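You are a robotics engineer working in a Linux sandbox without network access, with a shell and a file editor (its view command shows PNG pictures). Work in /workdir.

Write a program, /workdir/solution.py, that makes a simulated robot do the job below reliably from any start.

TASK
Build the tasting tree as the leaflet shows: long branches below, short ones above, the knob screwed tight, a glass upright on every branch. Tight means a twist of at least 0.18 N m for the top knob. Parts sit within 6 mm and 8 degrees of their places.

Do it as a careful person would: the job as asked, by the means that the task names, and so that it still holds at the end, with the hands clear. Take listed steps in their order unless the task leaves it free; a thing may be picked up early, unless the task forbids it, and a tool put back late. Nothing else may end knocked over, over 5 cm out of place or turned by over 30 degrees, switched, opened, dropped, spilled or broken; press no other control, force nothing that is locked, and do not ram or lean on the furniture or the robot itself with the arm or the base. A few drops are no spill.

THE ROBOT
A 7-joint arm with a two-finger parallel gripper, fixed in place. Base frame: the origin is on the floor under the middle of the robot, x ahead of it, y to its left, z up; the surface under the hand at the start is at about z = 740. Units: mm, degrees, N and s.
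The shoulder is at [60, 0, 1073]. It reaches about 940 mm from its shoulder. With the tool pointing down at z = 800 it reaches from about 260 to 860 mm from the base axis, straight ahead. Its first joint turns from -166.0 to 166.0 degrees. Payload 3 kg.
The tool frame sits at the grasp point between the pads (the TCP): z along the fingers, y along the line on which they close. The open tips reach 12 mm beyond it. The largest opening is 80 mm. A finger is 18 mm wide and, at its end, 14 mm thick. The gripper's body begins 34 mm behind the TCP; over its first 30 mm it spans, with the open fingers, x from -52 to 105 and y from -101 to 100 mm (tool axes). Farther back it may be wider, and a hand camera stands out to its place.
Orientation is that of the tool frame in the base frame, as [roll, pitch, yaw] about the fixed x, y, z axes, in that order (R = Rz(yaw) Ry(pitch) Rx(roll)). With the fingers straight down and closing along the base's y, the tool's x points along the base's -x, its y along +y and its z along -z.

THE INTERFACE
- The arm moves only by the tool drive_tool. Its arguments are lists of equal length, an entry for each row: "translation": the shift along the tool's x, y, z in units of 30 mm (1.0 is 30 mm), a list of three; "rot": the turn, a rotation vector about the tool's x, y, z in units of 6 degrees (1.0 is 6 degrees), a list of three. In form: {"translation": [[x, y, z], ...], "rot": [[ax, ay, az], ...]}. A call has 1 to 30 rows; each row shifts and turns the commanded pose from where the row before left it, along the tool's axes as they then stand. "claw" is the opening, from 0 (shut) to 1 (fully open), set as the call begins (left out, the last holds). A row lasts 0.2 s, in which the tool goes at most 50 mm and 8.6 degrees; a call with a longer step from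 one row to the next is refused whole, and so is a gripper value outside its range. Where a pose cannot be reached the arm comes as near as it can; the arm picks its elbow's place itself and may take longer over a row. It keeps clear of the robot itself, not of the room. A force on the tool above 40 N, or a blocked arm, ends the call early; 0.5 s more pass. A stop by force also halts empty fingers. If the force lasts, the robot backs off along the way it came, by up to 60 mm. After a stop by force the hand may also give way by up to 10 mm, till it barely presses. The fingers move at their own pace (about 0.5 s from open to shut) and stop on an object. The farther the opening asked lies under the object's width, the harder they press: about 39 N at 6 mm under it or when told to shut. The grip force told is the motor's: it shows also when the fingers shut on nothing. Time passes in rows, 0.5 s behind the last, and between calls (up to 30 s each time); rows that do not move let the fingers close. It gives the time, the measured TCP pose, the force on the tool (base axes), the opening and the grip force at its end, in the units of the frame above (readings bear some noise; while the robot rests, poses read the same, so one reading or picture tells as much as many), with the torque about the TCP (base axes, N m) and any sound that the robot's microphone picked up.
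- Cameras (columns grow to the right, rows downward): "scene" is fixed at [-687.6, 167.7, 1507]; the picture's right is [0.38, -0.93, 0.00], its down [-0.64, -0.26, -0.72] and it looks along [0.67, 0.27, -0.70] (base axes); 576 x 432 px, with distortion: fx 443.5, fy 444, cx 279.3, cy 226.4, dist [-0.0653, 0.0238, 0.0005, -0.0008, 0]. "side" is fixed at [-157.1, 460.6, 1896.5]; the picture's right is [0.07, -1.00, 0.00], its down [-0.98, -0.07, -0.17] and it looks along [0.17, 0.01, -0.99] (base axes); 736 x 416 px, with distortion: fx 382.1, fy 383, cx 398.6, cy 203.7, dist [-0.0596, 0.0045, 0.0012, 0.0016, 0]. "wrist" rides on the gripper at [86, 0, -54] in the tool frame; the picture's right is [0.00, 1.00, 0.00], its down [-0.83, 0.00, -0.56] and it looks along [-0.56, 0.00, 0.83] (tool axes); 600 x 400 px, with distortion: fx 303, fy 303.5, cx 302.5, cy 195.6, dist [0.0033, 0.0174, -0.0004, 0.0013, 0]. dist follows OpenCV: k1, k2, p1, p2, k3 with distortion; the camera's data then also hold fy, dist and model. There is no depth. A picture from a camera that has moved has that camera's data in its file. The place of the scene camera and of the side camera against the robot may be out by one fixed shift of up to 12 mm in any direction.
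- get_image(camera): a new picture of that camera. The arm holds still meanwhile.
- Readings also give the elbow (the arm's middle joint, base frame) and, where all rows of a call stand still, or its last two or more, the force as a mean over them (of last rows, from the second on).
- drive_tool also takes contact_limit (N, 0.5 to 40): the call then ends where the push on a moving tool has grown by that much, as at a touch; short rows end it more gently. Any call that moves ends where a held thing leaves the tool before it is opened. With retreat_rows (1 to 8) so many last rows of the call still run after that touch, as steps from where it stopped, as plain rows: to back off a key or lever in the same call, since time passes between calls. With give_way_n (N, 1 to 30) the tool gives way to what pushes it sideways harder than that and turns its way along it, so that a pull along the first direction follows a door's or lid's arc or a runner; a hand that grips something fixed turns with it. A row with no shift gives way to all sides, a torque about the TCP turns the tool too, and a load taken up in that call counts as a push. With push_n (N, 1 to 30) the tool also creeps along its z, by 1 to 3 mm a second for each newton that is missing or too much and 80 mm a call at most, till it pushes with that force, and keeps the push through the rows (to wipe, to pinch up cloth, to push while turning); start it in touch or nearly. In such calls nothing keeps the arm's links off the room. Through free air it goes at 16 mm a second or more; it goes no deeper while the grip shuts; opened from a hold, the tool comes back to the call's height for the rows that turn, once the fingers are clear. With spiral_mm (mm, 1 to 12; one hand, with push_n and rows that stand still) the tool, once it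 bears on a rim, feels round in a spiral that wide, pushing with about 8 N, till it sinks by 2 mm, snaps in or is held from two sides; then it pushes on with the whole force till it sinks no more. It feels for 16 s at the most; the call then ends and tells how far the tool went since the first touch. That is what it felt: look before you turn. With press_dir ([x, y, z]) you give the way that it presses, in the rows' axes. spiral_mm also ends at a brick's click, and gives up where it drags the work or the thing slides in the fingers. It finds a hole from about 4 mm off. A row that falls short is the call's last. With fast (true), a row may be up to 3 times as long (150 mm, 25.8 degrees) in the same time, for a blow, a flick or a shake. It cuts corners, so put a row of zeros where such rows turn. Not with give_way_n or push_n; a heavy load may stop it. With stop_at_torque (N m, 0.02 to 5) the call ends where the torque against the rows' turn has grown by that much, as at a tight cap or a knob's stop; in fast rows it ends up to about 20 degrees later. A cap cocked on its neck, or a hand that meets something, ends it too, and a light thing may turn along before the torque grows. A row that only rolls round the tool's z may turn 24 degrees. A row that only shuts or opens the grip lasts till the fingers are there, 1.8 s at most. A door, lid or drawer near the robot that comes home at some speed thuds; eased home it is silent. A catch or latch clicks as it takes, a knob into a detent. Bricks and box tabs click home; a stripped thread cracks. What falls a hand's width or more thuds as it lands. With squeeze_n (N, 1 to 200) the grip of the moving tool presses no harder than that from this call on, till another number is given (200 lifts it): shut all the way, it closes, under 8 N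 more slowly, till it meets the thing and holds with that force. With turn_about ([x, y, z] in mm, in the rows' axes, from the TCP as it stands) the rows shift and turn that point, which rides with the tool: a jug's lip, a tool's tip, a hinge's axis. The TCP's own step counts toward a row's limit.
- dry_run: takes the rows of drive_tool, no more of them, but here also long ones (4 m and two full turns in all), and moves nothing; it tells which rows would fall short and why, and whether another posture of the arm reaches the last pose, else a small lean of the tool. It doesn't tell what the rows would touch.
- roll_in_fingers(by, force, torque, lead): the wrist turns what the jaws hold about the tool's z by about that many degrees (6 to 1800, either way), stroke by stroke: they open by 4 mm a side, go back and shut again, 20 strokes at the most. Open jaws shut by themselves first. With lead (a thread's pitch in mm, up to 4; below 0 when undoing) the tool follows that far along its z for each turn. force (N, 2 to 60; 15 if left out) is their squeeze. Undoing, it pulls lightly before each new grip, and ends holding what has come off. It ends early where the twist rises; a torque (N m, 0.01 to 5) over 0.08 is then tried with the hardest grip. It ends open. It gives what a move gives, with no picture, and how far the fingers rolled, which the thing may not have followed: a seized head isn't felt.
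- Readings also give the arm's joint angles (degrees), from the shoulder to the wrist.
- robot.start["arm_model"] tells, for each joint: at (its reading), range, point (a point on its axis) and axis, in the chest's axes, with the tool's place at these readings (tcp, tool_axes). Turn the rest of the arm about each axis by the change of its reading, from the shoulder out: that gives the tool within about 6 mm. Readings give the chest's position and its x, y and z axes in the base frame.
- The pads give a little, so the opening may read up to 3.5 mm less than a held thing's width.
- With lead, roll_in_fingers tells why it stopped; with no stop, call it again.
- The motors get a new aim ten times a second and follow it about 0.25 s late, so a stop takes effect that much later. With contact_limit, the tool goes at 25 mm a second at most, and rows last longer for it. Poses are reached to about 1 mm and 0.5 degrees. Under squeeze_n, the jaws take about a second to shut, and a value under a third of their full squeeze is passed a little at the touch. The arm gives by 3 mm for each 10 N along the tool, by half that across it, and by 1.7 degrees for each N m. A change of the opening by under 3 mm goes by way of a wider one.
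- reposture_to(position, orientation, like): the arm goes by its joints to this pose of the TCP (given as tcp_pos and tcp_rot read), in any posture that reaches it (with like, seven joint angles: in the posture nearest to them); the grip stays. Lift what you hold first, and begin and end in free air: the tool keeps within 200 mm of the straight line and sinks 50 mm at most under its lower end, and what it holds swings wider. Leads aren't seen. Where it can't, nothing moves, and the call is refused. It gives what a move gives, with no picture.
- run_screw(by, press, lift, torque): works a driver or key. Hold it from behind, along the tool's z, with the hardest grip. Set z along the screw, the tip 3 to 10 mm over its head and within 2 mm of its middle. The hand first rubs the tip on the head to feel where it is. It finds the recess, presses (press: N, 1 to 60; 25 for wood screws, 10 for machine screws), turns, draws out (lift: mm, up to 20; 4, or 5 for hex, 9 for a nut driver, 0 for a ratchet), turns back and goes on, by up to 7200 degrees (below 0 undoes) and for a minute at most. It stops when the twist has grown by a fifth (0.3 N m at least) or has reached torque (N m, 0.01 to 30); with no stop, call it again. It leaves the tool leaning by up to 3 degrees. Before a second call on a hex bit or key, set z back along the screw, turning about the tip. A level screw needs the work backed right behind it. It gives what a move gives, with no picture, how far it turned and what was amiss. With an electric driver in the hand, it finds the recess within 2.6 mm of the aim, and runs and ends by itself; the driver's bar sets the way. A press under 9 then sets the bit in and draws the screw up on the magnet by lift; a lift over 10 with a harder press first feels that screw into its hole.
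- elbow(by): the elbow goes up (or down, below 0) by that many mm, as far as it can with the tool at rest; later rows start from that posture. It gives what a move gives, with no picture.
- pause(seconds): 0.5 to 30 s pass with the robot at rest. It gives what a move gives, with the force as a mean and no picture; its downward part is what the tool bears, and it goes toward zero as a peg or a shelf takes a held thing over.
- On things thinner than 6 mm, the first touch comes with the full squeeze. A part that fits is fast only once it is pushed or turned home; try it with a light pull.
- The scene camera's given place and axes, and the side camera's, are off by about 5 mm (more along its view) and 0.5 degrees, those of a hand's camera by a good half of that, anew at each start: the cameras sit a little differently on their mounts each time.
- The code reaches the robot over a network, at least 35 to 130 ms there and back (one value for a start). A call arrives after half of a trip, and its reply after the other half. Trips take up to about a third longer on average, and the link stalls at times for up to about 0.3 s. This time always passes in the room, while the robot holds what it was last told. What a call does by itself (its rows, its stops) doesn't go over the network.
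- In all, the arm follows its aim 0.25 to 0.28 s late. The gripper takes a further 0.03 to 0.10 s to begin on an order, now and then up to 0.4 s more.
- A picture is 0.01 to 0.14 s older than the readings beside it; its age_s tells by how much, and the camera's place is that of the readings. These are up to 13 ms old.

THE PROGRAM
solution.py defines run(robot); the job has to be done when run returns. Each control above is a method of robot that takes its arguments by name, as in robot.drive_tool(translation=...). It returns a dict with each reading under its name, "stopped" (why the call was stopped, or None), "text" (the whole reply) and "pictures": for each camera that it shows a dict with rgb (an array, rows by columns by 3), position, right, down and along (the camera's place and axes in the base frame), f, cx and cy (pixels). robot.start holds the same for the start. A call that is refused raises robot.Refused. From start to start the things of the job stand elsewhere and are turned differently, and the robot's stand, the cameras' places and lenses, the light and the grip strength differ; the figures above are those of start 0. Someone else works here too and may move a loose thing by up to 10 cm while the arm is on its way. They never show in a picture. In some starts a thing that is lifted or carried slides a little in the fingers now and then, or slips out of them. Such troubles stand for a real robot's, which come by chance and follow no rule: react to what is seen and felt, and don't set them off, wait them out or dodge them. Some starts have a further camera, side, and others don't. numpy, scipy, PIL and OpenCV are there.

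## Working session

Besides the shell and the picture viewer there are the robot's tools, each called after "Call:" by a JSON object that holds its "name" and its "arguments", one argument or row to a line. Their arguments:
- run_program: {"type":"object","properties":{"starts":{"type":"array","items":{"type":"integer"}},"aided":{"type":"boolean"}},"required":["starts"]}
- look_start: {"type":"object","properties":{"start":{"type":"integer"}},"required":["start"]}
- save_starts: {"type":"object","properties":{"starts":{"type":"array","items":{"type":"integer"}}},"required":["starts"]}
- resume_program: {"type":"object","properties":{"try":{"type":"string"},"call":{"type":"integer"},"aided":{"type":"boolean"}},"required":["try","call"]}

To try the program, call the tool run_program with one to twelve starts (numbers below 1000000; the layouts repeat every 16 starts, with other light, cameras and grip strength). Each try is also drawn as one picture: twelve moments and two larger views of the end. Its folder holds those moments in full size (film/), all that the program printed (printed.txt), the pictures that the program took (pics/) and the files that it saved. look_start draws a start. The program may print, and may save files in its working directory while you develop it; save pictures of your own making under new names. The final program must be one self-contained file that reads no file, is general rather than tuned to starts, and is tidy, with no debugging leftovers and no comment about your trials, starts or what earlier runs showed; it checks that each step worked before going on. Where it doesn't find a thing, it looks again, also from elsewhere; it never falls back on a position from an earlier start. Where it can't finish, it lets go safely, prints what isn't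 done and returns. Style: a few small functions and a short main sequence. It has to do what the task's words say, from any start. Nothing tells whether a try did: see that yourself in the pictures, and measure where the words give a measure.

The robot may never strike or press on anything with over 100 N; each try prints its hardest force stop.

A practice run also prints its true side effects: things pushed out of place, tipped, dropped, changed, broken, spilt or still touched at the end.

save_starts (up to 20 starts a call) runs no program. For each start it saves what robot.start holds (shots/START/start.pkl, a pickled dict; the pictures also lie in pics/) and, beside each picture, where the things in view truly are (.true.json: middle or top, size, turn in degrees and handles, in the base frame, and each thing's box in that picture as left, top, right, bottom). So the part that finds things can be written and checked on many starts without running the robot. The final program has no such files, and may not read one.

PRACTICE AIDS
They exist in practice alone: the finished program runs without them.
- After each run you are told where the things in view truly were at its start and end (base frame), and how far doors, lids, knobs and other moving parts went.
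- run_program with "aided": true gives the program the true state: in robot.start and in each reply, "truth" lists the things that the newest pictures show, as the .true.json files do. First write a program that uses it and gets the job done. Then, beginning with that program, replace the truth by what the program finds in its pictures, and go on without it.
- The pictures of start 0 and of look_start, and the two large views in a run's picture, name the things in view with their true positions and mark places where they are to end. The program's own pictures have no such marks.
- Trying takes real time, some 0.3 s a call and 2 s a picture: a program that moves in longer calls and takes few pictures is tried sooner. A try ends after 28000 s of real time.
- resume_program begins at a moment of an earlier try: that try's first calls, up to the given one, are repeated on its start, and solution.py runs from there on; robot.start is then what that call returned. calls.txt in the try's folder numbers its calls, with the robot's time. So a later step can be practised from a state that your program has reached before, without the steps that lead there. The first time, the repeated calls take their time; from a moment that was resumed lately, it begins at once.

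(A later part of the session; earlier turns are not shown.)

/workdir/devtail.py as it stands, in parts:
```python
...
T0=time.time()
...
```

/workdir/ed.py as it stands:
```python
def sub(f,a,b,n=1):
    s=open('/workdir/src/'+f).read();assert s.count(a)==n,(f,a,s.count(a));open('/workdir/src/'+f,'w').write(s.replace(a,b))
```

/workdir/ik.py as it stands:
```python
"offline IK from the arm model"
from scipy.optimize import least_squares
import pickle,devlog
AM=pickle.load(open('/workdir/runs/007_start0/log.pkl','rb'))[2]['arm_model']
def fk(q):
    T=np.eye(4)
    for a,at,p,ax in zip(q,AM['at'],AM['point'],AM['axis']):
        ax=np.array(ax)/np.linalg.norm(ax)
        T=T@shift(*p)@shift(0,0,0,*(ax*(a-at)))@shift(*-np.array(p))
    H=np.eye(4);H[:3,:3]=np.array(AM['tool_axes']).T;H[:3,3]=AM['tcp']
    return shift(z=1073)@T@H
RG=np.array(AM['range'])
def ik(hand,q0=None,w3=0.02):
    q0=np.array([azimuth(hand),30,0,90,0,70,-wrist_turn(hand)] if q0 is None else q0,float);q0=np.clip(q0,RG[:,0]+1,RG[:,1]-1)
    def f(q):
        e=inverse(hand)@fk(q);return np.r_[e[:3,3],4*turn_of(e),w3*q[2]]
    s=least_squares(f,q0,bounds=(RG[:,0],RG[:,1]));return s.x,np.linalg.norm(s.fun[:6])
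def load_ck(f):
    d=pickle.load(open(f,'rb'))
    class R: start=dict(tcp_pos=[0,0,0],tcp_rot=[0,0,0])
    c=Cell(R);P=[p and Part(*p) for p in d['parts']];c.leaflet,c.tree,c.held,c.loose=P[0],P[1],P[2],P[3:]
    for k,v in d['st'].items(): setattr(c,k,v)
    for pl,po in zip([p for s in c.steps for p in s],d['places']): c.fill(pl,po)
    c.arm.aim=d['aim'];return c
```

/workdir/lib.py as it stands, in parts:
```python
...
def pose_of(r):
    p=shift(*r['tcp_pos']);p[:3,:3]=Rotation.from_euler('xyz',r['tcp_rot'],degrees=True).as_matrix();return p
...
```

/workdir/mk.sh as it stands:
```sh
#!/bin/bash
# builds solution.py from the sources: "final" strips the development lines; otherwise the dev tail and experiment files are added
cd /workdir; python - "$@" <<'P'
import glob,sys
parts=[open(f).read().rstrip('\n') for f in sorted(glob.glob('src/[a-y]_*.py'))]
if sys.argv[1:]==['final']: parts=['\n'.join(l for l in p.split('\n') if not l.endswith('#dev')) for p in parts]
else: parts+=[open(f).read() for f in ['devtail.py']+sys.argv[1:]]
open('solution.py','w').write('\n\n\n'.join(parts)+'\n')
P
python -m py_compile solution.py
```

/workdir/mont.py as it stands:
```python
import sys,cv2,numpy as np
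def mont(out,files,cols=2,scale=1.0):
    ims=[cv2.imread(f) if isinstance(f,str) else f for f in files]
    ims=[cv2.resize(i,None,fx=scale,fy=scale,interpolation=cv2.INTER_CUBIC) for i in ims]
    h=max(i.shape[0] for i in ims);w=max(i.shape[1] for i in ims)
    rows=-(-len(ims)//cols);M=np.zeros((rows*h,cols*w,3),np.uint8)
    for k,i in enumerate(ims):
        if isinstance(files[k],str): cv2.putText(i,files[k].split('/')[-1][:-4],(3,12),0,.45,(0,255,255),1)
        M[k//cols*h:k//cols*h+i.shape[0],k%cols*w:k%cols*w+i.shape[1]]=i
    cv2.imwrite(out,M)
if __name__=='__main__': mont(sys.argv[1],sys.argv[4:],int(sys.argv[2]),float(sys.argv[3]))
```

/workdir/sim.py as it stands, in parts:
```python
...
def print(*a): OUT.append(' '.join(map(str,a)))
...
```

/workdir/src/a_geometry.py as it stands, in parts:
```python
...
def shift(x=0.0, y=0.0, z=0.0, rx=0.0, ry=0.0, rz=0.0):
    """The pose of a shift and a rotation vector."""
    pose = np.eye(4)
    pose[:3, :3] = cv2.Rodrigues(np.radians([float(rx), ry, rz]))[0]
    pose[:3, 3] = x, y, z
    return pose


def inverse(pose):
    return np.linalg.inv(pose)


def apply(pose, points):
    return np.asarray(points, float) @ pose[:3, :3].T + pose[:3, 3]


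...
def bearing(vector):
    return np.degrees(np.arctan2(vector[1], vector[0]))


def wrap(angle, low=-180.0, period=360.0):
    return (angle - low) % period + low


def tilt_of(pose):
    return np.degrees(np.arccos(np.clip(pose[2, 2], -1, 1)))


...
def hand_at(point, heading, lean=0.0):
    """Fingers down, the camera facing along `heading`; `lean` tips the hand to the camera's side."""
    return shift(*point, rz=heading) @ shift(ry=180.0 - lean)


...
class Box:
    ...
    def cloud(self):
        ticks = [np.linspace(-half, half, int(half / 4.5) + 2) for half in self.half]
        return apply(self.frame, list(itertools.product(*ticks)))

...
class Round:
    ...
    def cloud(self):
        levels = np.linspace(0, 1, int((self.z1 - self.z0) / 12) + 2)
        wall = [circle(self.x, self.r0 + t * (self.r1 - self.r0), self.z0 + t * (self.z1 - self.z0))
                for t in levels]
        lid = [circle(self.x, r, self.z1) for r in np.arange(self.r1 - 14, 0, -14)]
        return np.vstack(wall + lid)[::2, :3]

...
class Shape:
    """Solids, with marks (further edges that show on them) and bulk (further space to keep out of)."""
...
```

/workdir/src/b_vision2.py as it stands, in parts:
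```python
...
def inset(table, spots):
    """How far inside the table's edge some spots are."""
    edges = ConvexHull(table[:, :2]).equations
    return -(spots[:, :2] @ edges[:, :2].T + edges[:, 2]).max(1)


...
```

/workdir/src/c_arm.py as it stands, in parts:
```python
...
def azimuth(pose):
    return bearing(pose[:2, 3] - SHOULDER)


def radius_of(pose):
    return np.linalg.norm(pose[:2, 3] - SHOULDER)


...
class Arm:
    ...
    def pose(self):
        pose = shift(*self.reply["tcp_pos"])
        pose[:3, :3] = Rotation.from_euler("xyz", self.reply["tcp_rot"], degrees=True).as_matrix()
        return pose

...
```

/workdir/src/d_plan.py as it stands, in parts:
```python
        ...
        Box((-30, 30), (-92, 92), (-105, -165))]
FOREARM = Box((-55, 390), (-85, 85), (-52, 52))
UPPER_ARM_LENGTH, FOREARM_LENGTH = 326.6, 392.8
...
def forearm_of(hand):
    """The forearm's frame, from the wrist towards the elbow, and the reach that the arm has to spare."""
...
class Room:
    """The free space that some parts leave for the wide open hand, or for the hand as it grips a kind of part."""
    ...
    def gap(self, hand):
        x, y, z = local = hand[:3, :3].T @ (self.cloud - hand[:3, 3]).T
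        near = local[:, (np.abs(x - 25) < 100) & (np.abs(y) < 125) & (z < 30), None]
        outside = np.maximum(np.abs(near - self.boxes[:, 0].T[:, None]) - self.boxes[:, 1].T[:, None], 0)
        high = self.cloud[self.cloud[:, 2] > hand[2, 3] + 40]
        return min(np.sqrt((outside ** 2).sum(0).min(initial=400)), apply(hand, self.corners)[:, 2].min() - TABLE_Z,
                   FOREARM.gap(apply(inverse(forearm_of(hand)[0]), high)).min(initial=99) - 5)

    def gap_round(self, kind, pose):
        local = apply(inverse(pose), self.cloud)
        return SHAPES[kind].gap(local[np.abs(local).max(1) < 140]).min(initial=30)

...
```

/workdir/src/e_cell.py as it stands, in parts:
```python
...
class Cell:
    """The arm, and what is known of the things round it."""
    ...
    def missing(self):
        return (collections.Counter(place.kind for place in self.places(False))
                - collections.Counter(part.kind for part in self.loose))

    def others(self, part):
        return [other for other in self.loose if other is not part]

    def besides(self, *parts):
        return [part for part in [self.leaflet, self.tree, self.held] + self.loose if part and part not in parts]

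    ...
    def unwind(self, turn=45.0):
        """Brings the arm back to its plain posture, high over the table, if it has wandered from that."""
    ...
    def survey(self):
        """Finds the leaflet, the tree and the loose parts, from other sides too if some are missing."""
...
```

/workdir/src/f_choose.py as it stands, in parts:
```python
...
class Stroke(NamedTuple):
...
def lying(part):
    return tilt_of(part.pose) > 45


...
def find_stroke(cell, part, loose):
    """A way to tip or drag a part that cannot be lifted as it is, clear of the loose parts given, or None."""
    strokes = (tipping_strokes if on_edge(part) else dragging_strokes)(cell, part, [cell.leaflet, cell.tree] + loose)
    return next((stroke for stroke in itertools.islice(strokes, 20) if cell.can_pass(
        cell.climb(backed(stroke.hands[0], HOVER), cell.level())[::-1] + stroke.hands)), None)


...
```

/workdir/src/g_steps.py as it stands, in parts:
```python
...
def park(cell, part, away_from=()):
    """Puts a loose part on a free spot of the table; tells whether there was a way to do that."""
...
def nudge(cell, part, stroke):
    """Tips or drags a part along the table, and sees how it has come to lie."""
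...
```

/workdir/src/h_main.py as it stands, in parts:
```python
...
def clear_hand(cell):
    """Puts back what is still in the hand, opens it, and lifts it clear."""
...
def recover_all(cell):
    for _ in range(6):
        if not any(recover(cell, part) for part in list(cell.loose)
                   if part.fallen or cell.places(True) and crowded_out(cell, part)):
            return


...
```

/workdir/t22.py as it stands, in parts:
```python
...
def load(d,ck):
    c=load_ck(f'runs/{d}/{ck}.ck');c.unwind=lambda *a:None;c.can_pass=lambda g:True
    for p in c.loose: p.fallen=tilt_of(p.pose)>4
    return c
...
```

```bash
cd /workdir; sed -n 60,100p sim.py; cat simrun.py; diff sim.py simlib.py | head
```

```text
def layout(s):
    try: return pickle.load(open(f'v/lay{s}.pkl','rb'))
    except FileNotFoundError: pass
    V,L=views_of(survey_dir(s),pickle.load(open(f'v/mount{s}.pkl','rb')))
    d=dict(start={k:L[0][2][k] for k in('tcp_pos','tcp_rot')},table=table_top(V[:7],20.),P=[(k,p) for k,p,sc in pickle.load(open(f'v/parts{s}.pkl','rb')) if sc>.45])
    pickle.dump(d,open(f'v/lay{s}.pkl','wb'));return d
def simulate(s,seed=0,edit=None):
    d=layout(s);P=[Part(k,p.copy()) for k,p in d['P']];robot=Fake(d['start']);cell=robot.cell=Cell(robot);LOG.clear();OUT.clear()
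    cell.leaflet=[p for p in P if p.kind=='leaflet'][0];cell.tree=[p for p in P if p.kind=='foot'][0];cell.loose=[p for p in P if p.kind not in('foot','leaflet')];cell.table=d['table']
    rng=np.random.default_rng(seed*100+s);note=''
    if seed:
        m=cell.tree if seed%2 else cell.loose[rng.integers(19)];old=m.pose;eq=ConvexHull(cell.table[:,:2]).equations
        for _ in range(300):
            m.pose=shift(rz=rng.uniform(0,360))@shift(rng.uniform(40,100));m.pose=shift(*m.pose[:3,3])@old@shift(rz=rng.uniform(-25,25))
            if Room(cell.besides(m)).gap_round(m.kind,m.pose)>4 and (m.cloud[:,:2]@eq[:,:2].T+eq[:,2]).max()<0 and KDTree(m.cloud[:,:2]).query(cell.leaflet.cloud[:,:2])[0].min()>6: break
        else: m.pose=old
        note=f'moved {m.kind} by {distance(old,m.pose):.0f}'
    if edit: note+=edit(cell,rng)
    cell.survey=lambda:cell.look_round(np.r_[cell.tree.at[:2],cell.top()-105]);cell.inspect=cell.survey
    t=time.time();res='ok'
    try: build(cell)
    except Trouble as e: res='FAIL '+str(e)
    builtins.print(s,seed,note,res,len(cell.places(True)),'foot r',round(radius_of(cell.tree.pose)),'parks',sum('Moving a' in o for o in OUT),[o for o in OUT if 'way' in o][:3],'t',round(robot.clock),'cpu',round(time.time()-t),robot.min,''.join(f'{k[0]}{l or ""} ' for k,l in LOG),flush=True)
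    return cell
if __name__=='__main__':
    for seed in eval(sys.argv[2]):
        for s in eval(sys.argv[1]): simulate(s,seed)
"offline: the planner and the paths, on a kinematic stand-in"
exec(open('/workdir/simlib.py').read())
import sys,time,builtins
def trace(*a): pass
def tell(*a): pass
def save(*a): pass
LOG=[];OUT=[]
def print(*a): OUT.append(' '.join(map(str,a)))
class Fake:
    class Refused(Exception): pass
    def __init__(s,start):
        s.pose=pose_of(start);s.w=80;s.clock=0;s.turn=wrist_turn(s.pose);s.start=s.reply();s.cell=None;s.min={}
    def reply(s):
        return dict(tcp_pos=s.pose[:3,3].tolist(),tcp_rot=Rotation.from_matrix(s.pose[:3,:3]).as_euler('xyz',degrees=True).tolist(),gripper_width=s.w,wrist_force=[0,0,0],stopped=None,clock=s.clock,**{'joint angles':[0]*6+[-s.turn]})
    def note(s,k,v):
        import inspect as I
        if v<s.min.get(k,(1e9,))[0]: s.min[k]=(round(float(v),1),len(s.cell.places(True)),[f.function for f in I.stack(0) if f.function in('pick','set_down','look_at_tree','lower','tighten','look_round','release')][:1])
    def drive_tool(s,translation,rot,claw=None,**k):
        assert len(translation)<=30
        c=s.cell
        if claw is not None: s.w=claw*80 if claw else 0
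        if c.held and s.w==0: s.w=HANDLING[c.held.kind].width
        others=[p for p in c.besides(c.held) if p is not TARGET[0]];room=Room(others);room.boxes=np.array([(b.frame[:3,3],b.half) for b in PALM+fingers(s.w or HANDLING[TARGET[0].kind].width if TARGET[0] else s.w or 30)])
        for t,w in zip(translation,rot):
            assert np.linalg.norm(t)*30<=50 and np.linalg.norm(w)*6<=8.6
            s.pose=s.pose@shift(*np.array(t)*30,*np.array(w)*6);s.clock+=.2
            s.turn+=wrap(wrist_turn(s.pose)-s.turn)
            if np.any(t) or np.any(w):
                if TARGET[1]: continue
                s.note('hand',room.gap(s.pose) if s.pose[2,3]>770 or room.gap(s.pose)<2 else 30);(room.gap(s.pose)<1) and OUT.append(f'way hit {len(c.places(True))} z{s.pose[2,3]:.0f} w{s.w} {c.held and c.held.kind} {[p.kind for p in others if (lambda r:(setattr(r,"boxes",room.boxes),r.gap(s.pose))[1])(Room([p]))<1][:2]}');s.note('crook',-10*forearm_of(s.pose)[0][:3,2]@s.pose[:3,2]);s.note('spare',forearm_of(s.pose)[1]);s.note('mast',-past_mast(forearm_of(s.pose)[0]));s.note('wrist',min(s.turn+135,235-s.turn))
                if c.held:
                    P=s.pose@inverse(c.grip);near=np.linalg.norm((P[:3,3]-c.tree.at)[:2])<110 and np.hypot(*t[:2])<.2
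                    s.note('held',Room([p for p in others if not(near and p is c.tree)]).gap_round(c.held.kind,P))
        s.clock+=.5;return s.reply()
    def dry_run(s,translation,rot):
        p=s.pose
        for t,w in zip(translation,rot): p=p@shift(*np.array(t)*30,*np.array(w)*6)
        return {'would fall short':1} if not -135<wrist_turn(p)<236 else {}
TARGET=[None,False]
_reach=reach_for
def reach_for(cell,part,grip):
    TARGET[0]=part;return _reach(cell,part,grip)
_pick=pick
def pick(cell,part,plan):
    LOG.append((part.kind,round(float(np.degrees(np.arccos(-plan.grip[2,2]))))));_pick(cell,part,plan);TARGET[0]=None
Cell.look=lambda s:None
Cell.refit=lambda *a:True
def check_hold(*a): pass
def check_grip(*a): pass
def is_other_length(*a): return False
def support(*a): return 1,100
def push_home(cell,seat): cell.arm.move(raised(seat@cell.grip,HANDLING[cell.held.kind].stop),5.);return True
def roll_tight(cell): return True
_t=tighten
_sf=shift_foot
def shift_foot(cell,way):
    OUT.append(f'way {way}');TARGET[1]=True;_sf(cell,way);TARGET[:]=None,False
def tighten(cell,place):
    TARGET[1]=True;_t(cell,place);TARGET[1]=False
def layout(s):
    try: return pickle.load(open(f'v/lay{s}.pkl','rb'))
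    except FileNotFoundError: pass
    V,L=views_of(survey_dir(s),pickle.load(open(f'v/mount{s}.pkl','rb')))
    d=dict(start={k:L[0][2][k] for k in('tcp_pos','tcp_rot')},table=table_top(V[:7],20.),P=[(k,p) for k,p,sc in pickle.load(open(f'v/parts{s}.pkl','rb')) if sc>.45])
    pickle.dump(d,open(f'v/lay{s}.pkl','wb'));return d
def simulate(s,seed=0,edit=None):
    d=layout(s);P=[Part(k,p.copy()) for k,p in d['P']];robot=Fake(d['start']);cell=robot.cell=Cell(robot);LOG.clear();OUT.clear()
    cell.leaflet=[p for p in P if p.kind=='leaflet'][0];cell.tree=[p for p in P if p.kind=='foot'][0];cell.loose=[p for p in P if p.kind not in('foot','leaflet')];cell.table=d['table']
    rng=np.random.default_rng(seed*100+s);note=''
    if seed:
        m=cell.tree if seed%2 else cell.loose[rng.integers(19)];old=m.pose;eq=ConvexHull(cell.table[:,:2]).equations
        for _ in range(300):
            m.pose=shift(rz=rng.uniform(0,360))@shift(rng.uniform(40,100));m.pose=shift(*m.pose[:3,3])@old@shift(rz=rng.uniform(-25,25))
            if Room(cell.besides(m)).gap_round(m.kind,m.pose)>4 and (m.cloud[:,:2]@eq[:,:2].T+eq[:,2]).max()<0 and KDTree(m.cloud[:,:2]).query(cell.leaflet.cloud[:,:2])[0].min()>6: break
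        else: m.pose=old
        note=f'moved {m.kind} by {distance(old,m.pose):.0f}'
    if edit: note+=edit(cell,rng)
    cell.survey=lambda:cell.look_round(np.r_[cell.tree.at[:2],cell.top()-105]);cell.inspect=cell.survey
    t=time.time();res='ok'
    try: build(cell)
    except Trouble as e: res='FAIL '+str(e)
    builtins.print(s,seed,note,res,len(cell.places(True)),'foot r',round(radius_of(cell.tree.pose)),'parks',sum('Moving a' in o for o in OUT),[o for o in OUT if 'way' in o][:3],'t',round(robot.clock),'cpu',round(time.time()-t),robot.min,''.join(f'{k[0]}{l or ""} ' for k,l in LOG),flush=True)
    return cell
if __name__=='__main__':
    for seed in eval(sys.argv[2]):
        for s in eval(sys.argv[1]): simulate(s,seed)
1,86c1,31
< "offline: the planner and the paths, on a kinematic stand-in"
< exec(open('/workdir/lib.py').read())
< import sys,time,builtins
< def trace(*a): pass
< def tell(*a): pass
< def save(*a): pass
< LOG=[];OUT=[]
< def print(*a): OUT.append(' '.join(map(str,a)))
< class Fake:
```

```bash
cd /workdir; cat > e1.py <<'EOF'
from ed import sub
sub('d_plan.py','''FOREARM = Box((-55, 390), (-85, 85), (-52, 52))''','''FOREARM = Shape([Box((-55, 390), (-85, 60), (-52, 52)), Box((-40, 130), (-125, -85), (-36, 36))])''')
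sub('d_plan.py','''        high = self.cloud[self.cloud[:, 2] > hand[2, 3] + 40]
''','''        high, forearm = self.cloud[self.cloud[:, 2] > hand[2, 3] + 40], forearm_of(hand)[0]
        _, aside, up = hand[:3, 2] @ forearm[:3, :3]
        forearm = forearm @ shift(rx=bearing([abs(up), aside]))
''')
sub('d_plan.py','''FOREARM.gap(apply(inverse(forearm_of(hand)[0]), high))''','''FOREARM.gap(apply(inverse(forearm), high))''')
EOF
python e1.py; cat > t29.py <<'EOF'
exec(open('lib.py').read());exec(open('ik.py').read())
import glob
def wristframe(q):
    T=np.eye(4)
    for a,at,p,ax in list(zip(q,AM['at'],AM['point'],AM['axis']))[:5]:
        ax=np.array(ax)/np.linalg.norm(ax);T=T@shift(*p)@shift(0,0,0,*(ax*(a-at)))@shift(*-np.array(p))
    T=shift(z=1073)@T;w=np.array(AM['point'][5]);return apply(T,[w,w+120*np.array(AM['axis'][5])])
E=[]
for d in sorted(glob.glob('runs/048_*'))[:12]+sorted(glob.glob('runs/04[0-4]_*'))[:14]:
    try: L=devlog.load(d)
    except Exception as e: continue
    for n,k,r in L:
        if isinstance(r,dict) and 'joint angles' in r and r['tcp_pos'][2]<810:
            h=pose_of(r);f=forearm_of(h)[0];_,a,u=h[:3,2]@f[:3,:3];g=f@shift(rx=bearing([abs(u),a]));m=apply(g,[(0,0,0),(0,-120,0)]);t=wristframe(r['joint angles'])
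            E.append((180-tilt_of(h),-u,*np.linalg.norm(m-t,axis=1),*(t-m)[:,2],radius_of(h)))
E=np.array(E)
for lo,hi in ((0,5),(5,25),(25,45),(45,90)):
    for c0,c1 in ((-1,.3),(.3,.6),(.6,2)):
        e=E[(E[:,0]>=lo)&(E[:,0]<hi)&(E[:,1]>c0)&(E[:,1]<=c1)]
        if len(e): print(lo,c0,len(e),'err p50',np.median(e[:,2:4],0),'max',e[:,2:4].max(0),'dz min',e[:,4:6].min(0),'r',e[:,6].mean().round())
EOF
time python t29.py
```

```text
0 -1 12 err p50 [20.19 35.13] max [48.82 83.75] dz min [-3.41 -3.59] r 380.0
0 0.3 227 err p50 [14.34 24.63] max [ 72.82 122.58] dz min [-3.76 -3.78] r 468.0
0 0.6 444 err p50 [12.12 19.96] max [45.43 76.76] dz min [-3.73 -3.85] r 674.0
5 -1 41 err p50 [66.79 66.13] max [125.87 158.88] dz min [ -7.89 -41.35] r 514.0
5 0.3 191 err p50 [31.62 39.08] max [67.9  92.85] dz min [ -8.12 -13.42] r 542.0
5 0.6 374 err p50 [11.87 17.69] max [48.41 73.41] dz min [ -7.8  -11.37] r 674.0
25 -1 14 err p50 [ 95.28 103.88] max [125.07 189.19] dz min [20.78 20.24] r 599.0
25 0.3 36 err p50 [27.22 39.87] max [61.2  93.58] dz min [-18.32 -48.29] r 781.0
25 0.6 51 err p50 [26.08 30.5 ] max [48.77 82.03] dz min [-13.61  -8.65] r 593.0
45 -1 9 err p50 [74.93 74.96] max [80.24 80.08] dz min [37.91 37.97] r 512.0
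45 0.3 27 err p50 [37.73 38.85] max [50.47 56.14] dz min [18.5  12.76] r 657.0
45 0.6 52 err p50 [43.08 50.57] max [60.35 77.33] dz min [-1.03  9.6 ] r 546.0
real	0m5.893s
user	0m1.433s
sys	0m1.520s
```

```bash
cd /workdir; sed -i 's/Box((-55, 390), (-85, 60), (-52, 52))/Box((-55, 390), (-85, 75), (-52, 52))/' src/d_plan.py; sed -i 's/^def support(\*a): return 1,100/def support(*a): return 1,100\nCell.unwind=lambda *a:None/' sim.py; (python sim.py "range(8)" "[0,1]" > v/sim_a.txt 2>&1 &) ; python sim.py "range(8,16)" "[0,1]" > v/sim_b.txt 2>&1; sleep 20; cat v/sim_a.txt v/sim_b.txt | cut -c1-190
```

```text
0 0  ok 19 foot r 573 parks 1 ['  way left 0.0', '  way left 0.0', '  way left 0.0'] t 682 cpu 23 {'hand': (5.6, 10, ['lower']), 'crook': (1.5, 14, ['release']), 'spare': (10.8, 2, ['pick'])
1 0  ok 19 foot r 548 parks 2 ['  way left 0.0', '  way left 0.0', '  way left -0.0'] t 730 cpu 25 {'hand': (5.1, 7, ['lower']), 'crook': (2.9, 5, ['pick']), 'spare': (25.4, 14, ['pick']), '
2 0  ok 19 foot r 592 parks 3 ['  way left 0.0', '  way left 0.0', '  way left 0.0'] t 763 cpu 24 {'hand': (6.0, 9, ['release']), 'crook': (1.5, 13, ['release']), 'spare': (8.8, 3, ['pick'])
3 0  ok 19 foot r 619 parks 3 ['  way left 0.0', '  way left 0.0', '  way left 0.0'] t 753 cpu 24 {'hand': (6.0, 10, ['release']), 'crook': (2.0, 13, ['lower']), 'spare': (0.3, 14, ['look_at
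4 0  ok 19 foot r 528 parks 0 ['  way left 0.0', '  way left -0.0', '  way left 0.0'] t 653 cpu 20 {'hand': (6.0, 7, ['lower']), 'crook': (3.0, 19, ['look_round']), 'spare': (9.1, 18, ['pick
5 0  ok 19 foot r 643 parks 5 ['  way left 0.0', '  way left -0.0', '  way left -0.0'] t 805 cpu 27 {'hand': (2.6, 14, ['release']), 'crook': (-0.8, 2, ['pick']), 'spare': (3.2, 11, ['look_a
6 0  ok 19 foot r 504 parks 3 ['  way left -0.0', '  way left 0.0', '  way left 0.0'] t 752 cpu 24 {'hand': (6.0, 10, ['release']), 'crook': (1.8, 3, ['pick']), 'spare': (18.4, 15, ['look_at
7 0  ok 19 foot r 647 parks 1 ['  way left 0.0', '  way left 0.0', '  way left 0.0'] t 674 cpu 22 {'hand': (2.6, 14, ['release']), 'crook': (-0.0, 8, ['pick']), 'spare': (8.3, 15, ['pick']),
0 1 moved foot by 76 ok 19 foot r 506 parks 2 ['  way left 0.0', '  way left 0.0', '  way left 0.0'] t 715 cpu 20 {'hand': (5.6, 9, ['lower']), 'crook': (1.9, 11, ['pick']), 'spare': (31.8, 
1 1 moved foot by 58 ok 19 foot r 515 parks 3 ['  way left 0.0', '  way left 0.0', '  way left 0.0'] t 756 cpu 26 {'hand': (4.7, 7, ['pick']), 'crook': (2.9, 5, ['pick']), 'spare': (26.4, 18
2 1 moved foot by 81 ok 19 foot r 634 parks 2 ['  way left 0.0', '  way left 0.0', '  way left 0.0'] t 725 cpu 23 {'hand': (5.6, 7, ['lower']), 'crook': (2.0, 5, ['pick']), 'spare': (7.9, 7,
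3 1 moved foot by 53 ok 19 foot r 666 parks 1 ['  way left 0.0', '  way left 0.0', '  way left -0.0'] t 686 cpu 20 {'hand': (2.6, 14, ['release']), 'crook': (3.4, 6, ['pick']), 'spare': (2.7
4 1 moved foot by 82 ok 19 foot r 476 parks 1 ['  way left 0.0', '  way left 0.0', '  way left 0.0'] t 699 cpu 20 {'hand': (6.0, 8, ['release']), 'crook': (3.1, 14, ['release']), 'spare': (8
5 1 moved foot by 64 ok 19 foot r 635 parks 4 ['  way left 0.0', '  way left -0.0', '  way left -0.0'] t 780 cpu 23 {'hand': (3.0, 7, ['release']), 'crook': (2.4, 13, ['release']), 'spare': 
6 1 moved foot by 42 ok 19 foot r 505 parks 4 ['  way left 0.0', '  way left 0.0', '  way left 0.0'] t 778 cpu 24 {'hand': (4.6, 7, ['lower']), 'crook': (1.8, 3, ['pick']), 'spare': (18.4, 1
7 1 moved foot by 69 ok 19 foot r 579 parks 3 ['  way left 0.0', '  way left -0.0', '  way left 0.0'] t 734 cpu 23 {'hand': (4.7, 0, ['pick']), 'crook': (1.6, 14, ['lower']), 'spare': (12.7,
8 0  ok 19 foot r 560 parks 5 ['  way left -0.0', '  way left 0.0', '  way left -0.0'] t 805 cpu 26 {'hand': (6.0, 10, ['release']), 'crook': (3.0, 2, ['pick']), 'spare': (9.0, 1, ['look_at_
9 0  ok 19 foot r 595 parks 2 ['  way left 0.0', '  way left 0.0', '  way left 0.0'] t 715 cpu 22 {'hand': (4.5, 14, ['release']), 'crook': (1.5, 13, ['lower']), 'spare': (18.3, 0, ['pick'])
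10 0  ok 19 foot r 631 parks 3 ['  way left 0.0', '  way left -0.0', '  way left 0.0'] t 754 cpu 25 {'hand': (6.0, 10, ['release']), 'crook': (2.3, 1, ['look_at_tree']), 'spare': (4.0, 11, [
11 0  ok 19 foot r 529 parks 0 ['  way left 0.0', '  way left -0.0', '  way left -0.0'] t 664 cpu 22 {'hand': (4.7, 10, ['pick']), 'crook': (1.9, 11, ['pick']), 'spare': (1.7, 10, ['look_at_
12 0  ok 19 foot r 553 parks 2 ['  way left -0.0', '  way left -0.0', '  way left -0.0'] t 716 cpu 20 {'hand': (6.0, 10, ['release']), 'crook': (2.9, 13, ['pick']), 'spare': (7.5, 2, ['look_
13 0  ok 19 foot r 625 parks 1 ['  way left -0.0', '  way left 0.0', '  way left 0.0'] t 696 cpu 23 {'hand': (5.1, 5, ['look_at_tree']), 'crook': (-0.5, 6, ['pick']), 'spare': (7.4, 18, ['pi
14 0  ok 19 foot r 533 parks 2 ['  way left -0.0', '  way left 0.0', '  way left 0.0'] t 722 cpu 21 {'hand': (4.9, 8, ['lower']), 'crook': (2.5, 5, ['pick']), 'spare': (22.1, 12, ['pick']), 
15 0  ok 19 foot r 642 parks 3 ['  way left 0.0', '  way left -0.0', '  way left 0.0'] t 742 cpu 23 {'hand': (2.6, 14, ['release']), 'crook': (2.2, 13, ['release']), 'spare': (8.2, 12, ['pic
8 1 moved foot by 54 ok 19 foot r 600 parks 4 ['  way left 0.0', '  way left 0.0', '  way left 0.0'] t 768 cpu 23 {'hand': (6.0, 10, ['release']), 'crook': (2.0, 13, ['release']), 'spare': (
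9 1 moved foot by 90 ok 19 foot r 550 parks 4 ['  way left 0.0', '  way left 0.0', '  way left -0.0'] t 775 cpu 24 {'hand': (5.8, 9, ['lower']), 'crook': (1.5, 0, ['set_down']), 'spare': (10
10 1 moved foot by 71 ok 19 foot r 620 parks 5 ['  way left -0.0', '  way left -0.0', '  way left 0.0'] t 800 cpu 25 {'hand': (5.8, 7, ['lower']), 'crook': (2.9, 13, ['release']), 'spare': (
11 1 moved foot by 50 ok 19 foot r 577 parks 1 ['  way left -0.0', '  way left 0.0', '  way left 0.0'] t 701 cpu 21 {'hand': (4.7, 9, ['pick']), 'crook': (1.3, 13, ['lower']), 'spare': (1.7,
12 1 moved foot by 45 ok 19 foot r 558 parks 1 ['  way left 0.0', '  way left 0.0', '  way left 0.0'] t 691 cpu 21 {'hand': (6.0, 10, ['release']), 'crook': (0.1, 6, ['pick']), 'spare': (7.5
13 1 moved foot by 49 ok 19 foot r 659 parks 5 ['  way left 0.0', '  way left -0.0', '  way left 0.0'] t 819 cpu 24 {'hand': (2.6, 14, ['release']), 'crook': (2.4, 12, ['lower']), 'spare': (
14 1 moved foot by 49 ok 19 foot r 485 parks 3 ['  way left 0.0', '  way left 0.0', '  way left 0.0'] t 766 cpu 22 {'hand': (5.1, 7, ['lower']), 'crook': (2.2, 3, ['pick']), 'spare': (22.1, 
15 1 moved foot by 40 ok 19 foot r 614 parks 4 ['  way left 0.0', '  way left 0.0', '  way left 0.0'] t 768 cpu 24 {'hand': (2.9, 8, ['pick']), 'crook': (-0.5, 6, ['pick']), 'spare': (7.1, 0
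```

```bash
cd /workdir; cat > x_drag.py <<'EOF'
import random
def state(cell): print('STATE',[(p.kind,round(tilt_of(p.pose)),p.middle) for p in cell.loose if p.fallen],dict(cell.missing()),'real',round(time.time()-T0))
_pinches=pinches
MODE=[0]
def pinches(part,room):
    L=_pinches(part,room)
    if part.kind in ('glass','sleeve') and lying(part):
        lo,hi=[(.9,2),(.3,.9),(0,.3)][MODE[0]%3];MODE[0]+=1
        L=[h for h in L if lo<=abs(h[:3,1]@part.pose[:3,2])<hi] or L
    random.shuffle(L);return L
def ways_out(cell,part,room):
    for _ in range(60):
        w=apply(shift(rz=random.uniform(0,360)),[70,0,0])
        if inset(cell.table,(part.middle+w)[None])[0]>100 and all(room.gap_round(part.kind,shift(*w*t)@part.pose)>(8 if t>.5 else 0) for t in (.3,.6,1)) and 380<radius_of(shift(*part.middle+w))<740: yield w
def case(cell,kind,n,topple):
    for part in [p for p in cell.loose if p.kind==kind]:
        if park(cell,part): break
    else: print('no part');return
    if topple:
        c=cell.table.mean(0)-part.at
        fr=max((shift(*part.at,rz=a) for a in range(0,360,30)),key=lambda f:min(inset(cell.table,apply(f,[(80,0,0)]))[0],min(np.linalg.norm(o.cloud[:,:2]-apply(f,(80,0,0))[:2],axis=1).min() for o in cell.besides(part))))
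        h=part.shape.cloud[:,2].max()+(0 if kind=='knob' else 2)
        pts=apply(fr,[(-55,0,h),(0,0,h),(35,0,h)]);st=[hand_at(p,azimuth(part.pose)+45) for p in pts]
        nudge(cell,part,Stroke(st,apply(fr,[h*.8,0,15]),False));state(cell)
    for _ in range(n):
        if cell.missing(): cell.survey();state(cell)
        p=([p for p in cell.loose if p.fallen and p.kind==kind] or [cell.loose[-1]])[0]
        s=find_stroke(cell,p,cell.others(p))
        if not s: print('no stroke');continue
        g=inverse(p.pose)@s.hands[0];nudge(cell,p,s);q=cell.loose[-1]
        print('DRAG',p.kind,g[:3,3].round(),'y.axis',g[2,1].round(2),'tilt',round(180-tilt_of(s.hands[0])),'own',round(Room([p]).gap(s.hands[0]),1),'->','MISSING' if cell.missing() else (round(np.linalg.norm(q.middle-s.spot)),round(tilt_of(q.pose)),round(wrap(bearing(q.pose[:3,2])-bearing(p.pose[:3,2])))))
    if cell.missing(): cell.survey();state(cell)
    recover_all(cell);state(cell)
def run(robot):
    robot=devlog.Rec(robot);cell=Cell(robot);random.seed(robot.start['pictures']['wrist']['f'])
    try: cell.survey()
    except Trouble: cell.survey()
    ks=[('sleeve',2,1),('knob',1,1),('hub',1,0),('short branch',1,0),('glass',1,0),('long branch',1,0)];random.shuffle(ks)
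    for k in [('glass',4,1)]+ks[:4]:
        if time.time()-T0>800: break
        print('CASE',k)
        try: case(cell,*k)
        except (Trouble,robot.Refused) as t:
            print('Setback',t);clear_hand(cell);cell.unwind()
            try: cell.survey()
            except Trouble: pass
    print('\n'*3000)
EOF
./mk.sh x_drag.py
```

```text
(no output)
```

Call:
{"name": "run_program", "arguments": {
  "starts": [0,1,2,4,6,8]
}}

```text
start 0: the program ran to its end; ended at 764 s after 245 calls; force stops 0; side effects: none; picture: runs/049_start0/film.png
truly, at the start (base frame, mm): tree foot middle [26.0, 573.0, 827.0], turned -9.0 degrees; trunk sleeve middle [222.0, 544.0, 775.0], turned -141.0 degrees; upper hub middle [28.0, 370.0, 752.0], turned 48.0 degrees; long branch middle [-280.0, 357.0, 755.0], turned 168.0 degrees; tasting glass middle [429.0, 474.0, 774.0], turned 180.0 degrees; long branch middle [-292.0, 569.0, 755.0], turned -83.0 degrees; tasting glass middle [556.0, 566.0, 774.0], turned 154.0 degrees; long branch middle [-275.0, 724.0, 755.0], turned -81.0 degrees; tasting glass middle [345.0, 373.0, 774.0], turned -39.0 degrees; long branch middle [-403.0, 580.0, 755.0], turned -53.0 degrees; tasting glass middle [220.0, 620.0, 774.0], turned 71.0 degrees; short branch middle [-164.0, 416.0, 755.0], turned 65.0 degrees; tasting glass middle [247.0, 411.0, 774.0], turned 111.0 degrees; short branch middle [-60.0, 400.0, 755.0], turned 95.0 degrees; tasting glass middle [155.0, 401.0, 774.0], turned -8.0 degrees; short branch middle [-133.0, 529.0, 755.0], turned -163.0 degrees
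truly, at the end (base frame, mm): tree foot middle [26.0, 573.0, 827.0], turned -9.0 degrees; trunk sleeve middle [222.0, 544.0, 775.0], turned -141.0 degrees; upper hub middle [555.0, 423.0, 752.0], turned -54.0 degrees; long branch middle [-280.0, 357.0, 755.0], turned 168.0 degrees; tasting glass middle [428.0, 485.0, 774.0], turned 133.0 degrees; long branch middle [-292.0, 569.0, 755.0], turned -83.0 degrees; tasting glass middle [556.0, 566.0, 774.0], turned 154.0 degrees; long branch middle [-275.0, 724.0, 755.0], turned -81.0 degrees; tasting glass middle [345.0, 373.0, 774.0], turned -39.0 degrees; long branch middle [-403.0, 580.0, 755.0], turned -53.0 degrees; tasting glass middle [220.0, 620.0, 774.0], turned 71.0 degrees; short branch middle [-164.0, 416.0, 755.0], turned 65.0 degrees; tasting glass middle [247.0, 411.0, 774.0], turned 111.0 degrees; short branch middle [-60.0, 400.0, 755.0], turned 95.0 degrees; tasting glass middle [155.0, 401.0, 774.0], turned -8.0 degrees; short branch middle [-133.0, 529.0, 755.0], turned -163.0 degrees

start 1: the program ran to its end; ended at 507 s after 187 calls; force stops 0; side effects: none; picture: runs/049_start1/film.png
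truly, at the start (base frame, mm): tree foot middle [101.0, 546.0, 827.0], turned -104.0 degrees; trunk sleeve middle [103.0, 354.0, 775.0], turned 120.0 degrees; upper hub middle [201.0, 362.0, 752.0], turned 15.0 degrees; long branch middle [-193.0, 391.0, 755.0], turned -96.0 degrees; tasting glass middle [364.0, 541.0, 774.0], turned 174.0 degrees; long branch middle [-361.0, 495.0, 755.0], turned 53.0 degrees; tasting glass middle [632.0, 608.0, 774.0], turned 86.0 degrees; long branch middle [-203.0, 516.0, 755.0], turned 168.0 degrees; tasting glass middle [292.0, 383.0, 774.0], turned 171.0 degrees; long branch middle [-209.0, 698.0, 755.0], turned -84.0 degrees; tasting glass middle [556.0, 368.0, 774.0], turned 99.0 degrees; short branch middle [-2.0, 380.0, 755.0], turned -169.0 degrees; tasting glass middle [440.0, 338.0, 774.0], turned -43.0 degrees; short branch middle [-54.0, 466.0, 755.0], turned 176.0 degrees; tasting glass middle [494.0, 511.0, 774.0], turned 86.0 degrees; short branch middle [-68.0, 554.0, 755.0], turned -171.0 degrees
truly, at the end (base frame, mm): tree foot middle [101.0, 546.0, 827.0], turned -104.0 degrees; trunk sleeve middle [103.0, 354.0, 775.0], turned 120.0 degrees; upper hub middle [606.0, 491.0, 752.0], turned -50.0 degrees; long branch middle [-189.0, 435.0, 755.0], turned -82.0 degrees; tasting glass middle [364.0, 541.0, 774.0], turned 174.0 degrees; long branch middle [-361.0, 495.0, 755.0], turned 53.0 degrees; tasting glass middle [632.0, 608.0, 774.0], turned 86.0 degrees; long branch middle [-203.0, 516.0, 755.0], turned 168.0 degrees; tasting glass middle [607.0, 405.0, 774.0], turned 147.0 degrees; long branch middle [-209.0, 698.0, 755.0], turned -84.0 degrees; tasting glass middle [556.0, 368.0, 774.0], turned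 99.0 degrees; short branch middle [-2.0, 380.0, 755.0], turned -169.0 degrees; tasting glass middle [440.0, 338.0, 774.0], turned -43.0 degrees; short branch middle [-54.0, 466.0, 755.0], turned 176.0 degrees; tasting glass middle [469.0, 506.0, 774.0], turned 89.0 degrees; short branch middle [-68.0, 554.0, 755.0], turned -171.0 degrees

start 2: the program ran to its end; ended at 783 s after 260 calls; force stops 0; side effects: none; picture: runs/049_start2/film.png
truly, at the start (base frame, mm): tree foot middle [479.0, 417.0, 827.0], turned -136.0 degrees; trunk sleeve middle [319.0, 453.0, 775.0], turned 158.0 degrees; upper hub middle [352.0, 356.0, 752.0], turned 38.0 degrees; long branch middle [74.0, 587.0, 755.0], turned 11.0 degrees; tasting glass middle [501.0, 184.0, 774.0], turned 151.0 degrees; long branch middle [165.0, 651.0, 755.0], turned 129.0 degrees; tasting glass middle [562.0, 104.0, 774.0], turned 148.0 degrees; long branch middle [243.0, 691.0, 755.0], turned 131.0 degrees; tasting glass middle [815.0, 50.0, 774.0], turned -164.0 degrees; long branch middle [394.0, 789.0, 755.0], turned 104.0 degrees; tasting glass middle [552.0, 261.0, 774.0], turned -105.0 degrees; short branch middle [463.0, 637.0, 755.0], turned 79.0 degrees; tasting glass middle [721.0, 256.0, 774.0], turned 140.0 degrees; short branch middle [217.0, 481.0, 755.0], turned 118.0 degrees; tasting glass middle [684.0, 36.0, 774.0], turned -157.0 degrees; short branch middle [287.0, 546.0, 755.0], turned -50.0 degrees
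truly, at the end (base frame, mm): tree foot middle [479.0, 417.0, 827.0], turned -136.0 degrees; trunk sleeve middle [319.0, 453.0, 775.0], turned 158.0 degrees; upper hub middle [64.0, 692.0, 752.0], turned 95.0 degrees; long branch middle [74.0, 587.0, 755.0], turned 11.0 degrees; tasting glass middle [501.0, 184.0, 774.0], turned 151.0 degrees; long branch middle [165.0, 651.0, 755.0], turned 129.0 degrees; tasting glass middle [562.0, 104.0, 774.0], turned 148.0 degrees; long branch middle [243.0, 691.0, 755.0], turned 131.0 degrees; tasting glass middle [815.0, 50.0, 774.0], turned -164.0 degrees; long branch middle [394.0, 789.0, 755.0], turned 104.0 degrees; tasting glass middle [552.0, 261.0, 774.0], turned -105.0 degrees; short branch middle [463.0, 637.0, 755.0], turned 79.0 degrees; tasting glass middle [716.0, 124.0, 774.0], turned 141.0 degrees; short branch middle [217.0, 481.0, 755.0], turned 118.0 degrees; tasting glass middle [632.0, 273.0, 774.0], turned -172.0 degrees; short branch middle [287.0, 546.0, 755.0], turned -50.0 degrees

start 4: the program ran to its end; ended at 732 s after 246 calls; force stops 0; side effects: none; picture: runs/049_start4/film.png
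truly, at the start (base frame, mm): tree foot middle [191.0, 512.0, 827.0], turned -179.0 degrees; trunk sleeve middle [55.0, 425.0, 775.0], turned -85.0 degrees; upper hub middle [331.0, 389.0, 752.0], turned 179.0 degrees; long branch middle [-260.0, 418.0, 755.0], turned 13.0 degrees; tasting glass middle [383.0, 564.0, 774.0], turned 139.0 degrees; long branch middle [-274.0, 512.0, 755.0], turned 172.0 degrees; tasting glass middle [514.0, 552.0, 774.0], turned -35.0 degrees; long branch middle [-355.0, 664.0, 755.0], turned 112.0 degrees; tasting glass middle [554.0, 738.0, 774.0], turned -82.0 degrees; long branch middle [-253.0, 668.0, 755.0], turned -74.0 degrees; tasting glass middle [-13.0, 735.0, 774.0], turned 10.0 degrees; short branch middle [-71.0, 411.0, 755.0], turned 171.0 degrees; tasting glass middle [462.0, 686.0, 774.0], turned -101.0 degrees; short branch middle [-20.0, 562.0, 755.0], turned -94.0 degrees; tasting glass middle [410.0, 463.0, 774.0], turned 158.0 degrees; short branch middle [-120.0, 507.0, 755.0], turned 156.0 degrees
truly, at the end (base frame, mm): tree foot middle [191.0, 512.0, 827.0], turned -179.0 degrees; trunk sleeve middle [55.0, 425.0, 775.0], turned -85.0 degrees; upper hub middle [590.0, 491.0, 752.0], turned -142.0 degrees; long branch middle [-260.0, 418.0, 755.0], turned 13.0 degrees; tasting glass middle [383.0, 564.0, 774.0], turned 139.0 degrees; long branch middle [-274.0, 512.0, 755.0], turned 172.0 degrees; tasting glass middle [-102.0, 700.0, 774.0], turned 8.0 degrees; long branch middle [-355.0, 664.0, 755.0], turned 112.0 degrees; tasting glass middle [554.0, 738.0, 774.0], turned -82.0 degrees; long branch middle [-253.0, 668.0, 755.0], turned -74.0 degrees; tasting glass middle [-13.0, 735.0, 774.0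], turned 10.0 degrees; short branch middle [-71.0, 411.0, 755.0], turned 171.0 degrees; tasting glass middle [462.0, 686.0, 774.0], turned -101.0 degrees; short branch middle [-20.0, 562.0, 755.0], turned -94.0 degrees; tasting glass middle [-198.0, 560.0, 774.0], turned -159.0 degrees; short branch middle [-120.0, 507.0, 755.0], turned 156.0 degrees

start 6: the program ran to its end; ended at 726 s after 241 calls; force stops 0; side effects: none; picture: runs/049_start6/film.png
truly, at the start (base frame, mm): tree foot middle [100.0, 503.0, 827.0], turned 0.0 degrees; trunk sleeve middle [112.0, 363.0, 775.0], turned -108.0 degrees; upper hub middle [362.0, 301.0, 752.0], turned -134.0 degrees; long branch middle [-239.0, 340.0, 755.0], turned -163.0 degrees; tasting glass middle [443.0, 667.0, 774.0], turned -119.0 degrees; long branch middle [-196.0, 429.0, 755.0], turned 172.0 degrees; tasting glass middle [194.0, 639.0, 774.0], turned -18.0 degrees; long branch middle [-277.0, 512.0, 755.0], turned -174.0 degrees; tasting glass middle [247.0, 490.0, 774.0], turned -146.0 degrees; long branch middle [-248.0, 602.0, 755.0], turned -180.0 degrees; tasting glass middle [499.0, 506.0, 774.0], turned -50.0 degrees; short branch middle [-41.0, 335.0, 755.0], turned -103.0 degrees; tasting glass middle [578.0, 354.0, 774.0], turned 17.0 degrees; short branch middle [-140.0, 536.0, 755.0], turned 77.0 degrees; tasting glass middle [376.0, 522.0, 774.0], turned 1.0 degrees; short branch middle [-228.0, 717.0, 755.0], turned -176.0 degrees
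truly, at the end (base frame, mm): tree foot middle [100.0, 503.0, 827.0], turned 0.0 degrees; trunk sleeve middle [112.0, 363.0, 775.0], turned -108.0 degrees; upper hub middle [555.0, 453.0, 752.0], turned -50.0 degrees; long branch middle [-239.0, 340.0, 755.0], turned -163.0 degrees; tasting glass middle [443.0, 667.0, 774.0], turned -119.0 degrees; long branch middle [-196.0, 429.0, 755.0], turned 172.0 degrees; tasting glass middle [415.0, 408.0, 774.0], turned -94.0 degrees; long branch middle [-277.0, 512.0, 755.0], turned -174.0 degrees; tasting glass middle [247.0, 490.0, 774.0], turned -146.0 degrees; long branch middle [-248.0, 602.0, 755.0], turned -180.0 degrees; tasting glass middle [341.0, 620.0, 774.0], turned -44.0 degrees; short branch middle [-41.0, 335.0, 755.0], turned -103.0 degrees; tasting glass middle [578.0, 354.0, 774.0], turned 17.0 degrees; short branch middle [-140.0, 536.0, 755.0], turned 77.0 degrees; tasting glass middle [376.0, 522.0, 774.0], turned 1.0 degrees; short branch middle [-228.0, 717.0, 755.0], turned -176.0 degrees

start 8: the program ran to its end; ended at 914 s after 300 calls; force stops 0; side effects: none; picture: runs/049_start8/film.png
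truly, at the start (base frame, mm): tree foot middle [150.0, 553.0, 827.0], turned 0.0 degrees; trunk sleeve middle [309.0, 364.0, 775.0], turned 170.0 degrees; upper hub middle [150.0, 708.0, 752.0], turned -63.0 degrees; long branch middle [-128.0, 362.0, 755.0], turned 19.0 degrees; tasting glass middle [162.0, 425.0, 774.0], turned 154.0 degrees; long branch middle [-256.0, 493.0, 755.0], turned -160.0 degrees; tasting glass middle [293.0, 602.0, 774.0], turned 143.0 degrees; long branch middle [-216.0, 741.0, 755.0], turned -172.0 degrees; tasting glass middle [397.0, 717.0, 774.0], turned -68.0 degrees; long branch middle [-295.0, 630.0, 755.0], turned 75.0 degrees; tasting glass middle [314.0, 451.0, 774.0], turned -114.0 degrees; short branch middle [66.0, 391.0, 755.0], turned 118.0 degrees; tasting glass middle [476.0, 370.0, 774.0], turned 100.0 degrees; short branch middle [56.0, 693.0, 755.0], turned -105.0 degrees; tasting glass middle [468.0, 508.0, 774.0], turned -45.0 degrees; short branch middle [-115.0, 497.0, 755.0], turned -70.0 degrees
truly, at the end (base frame, mm): tree foot middle [150.0, 553.0, 827.0], turned 0.0 degrees; trunk sleeve middle [309.0, 364.0, 775.0], turned 170.0 degrees; upper hub middle [-171.0, 661.0, 752.0], turned 17.0 degrees; long branch middle [-128.0, 362.0, 755.0], turned 19.0 degrees; tasting glass middle [162.0, 425.0, 774.0], turned 154.0 degrees; long branch middle [-256.0, 493.0, 755.0], turned -160.0 degrees; tasting glass middle [293.0, 602.0, 774.0], turned 143.0 degrees; long branch middle [-216.0, 741.0, 755.0], turned -172.0 degrees; tasting glass middle [397.0, 717.0, 774.0], turned -68.0 degrees; long branch middle [-295.0, 630.0, 755.0], turned 75.0 degrees; tasting glass middle [314.0, 451.0, 774.0],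 turned -114.0 degrees; short branch middle [66.0, 391.0, 755.0], turned 118.0 degrees; tasting glass middle [476.0, 370.0, 774.0], turned 100.0 degrees; short branch middle [489.0, 566.0, 755.0], turned -32.0 degrees; tasting glass middle [444.0, 456.0, 774.0], turned -46.0 degrees; short branch middle [-115.0, 497.0, 755.0], turned -70.0 degrees
```

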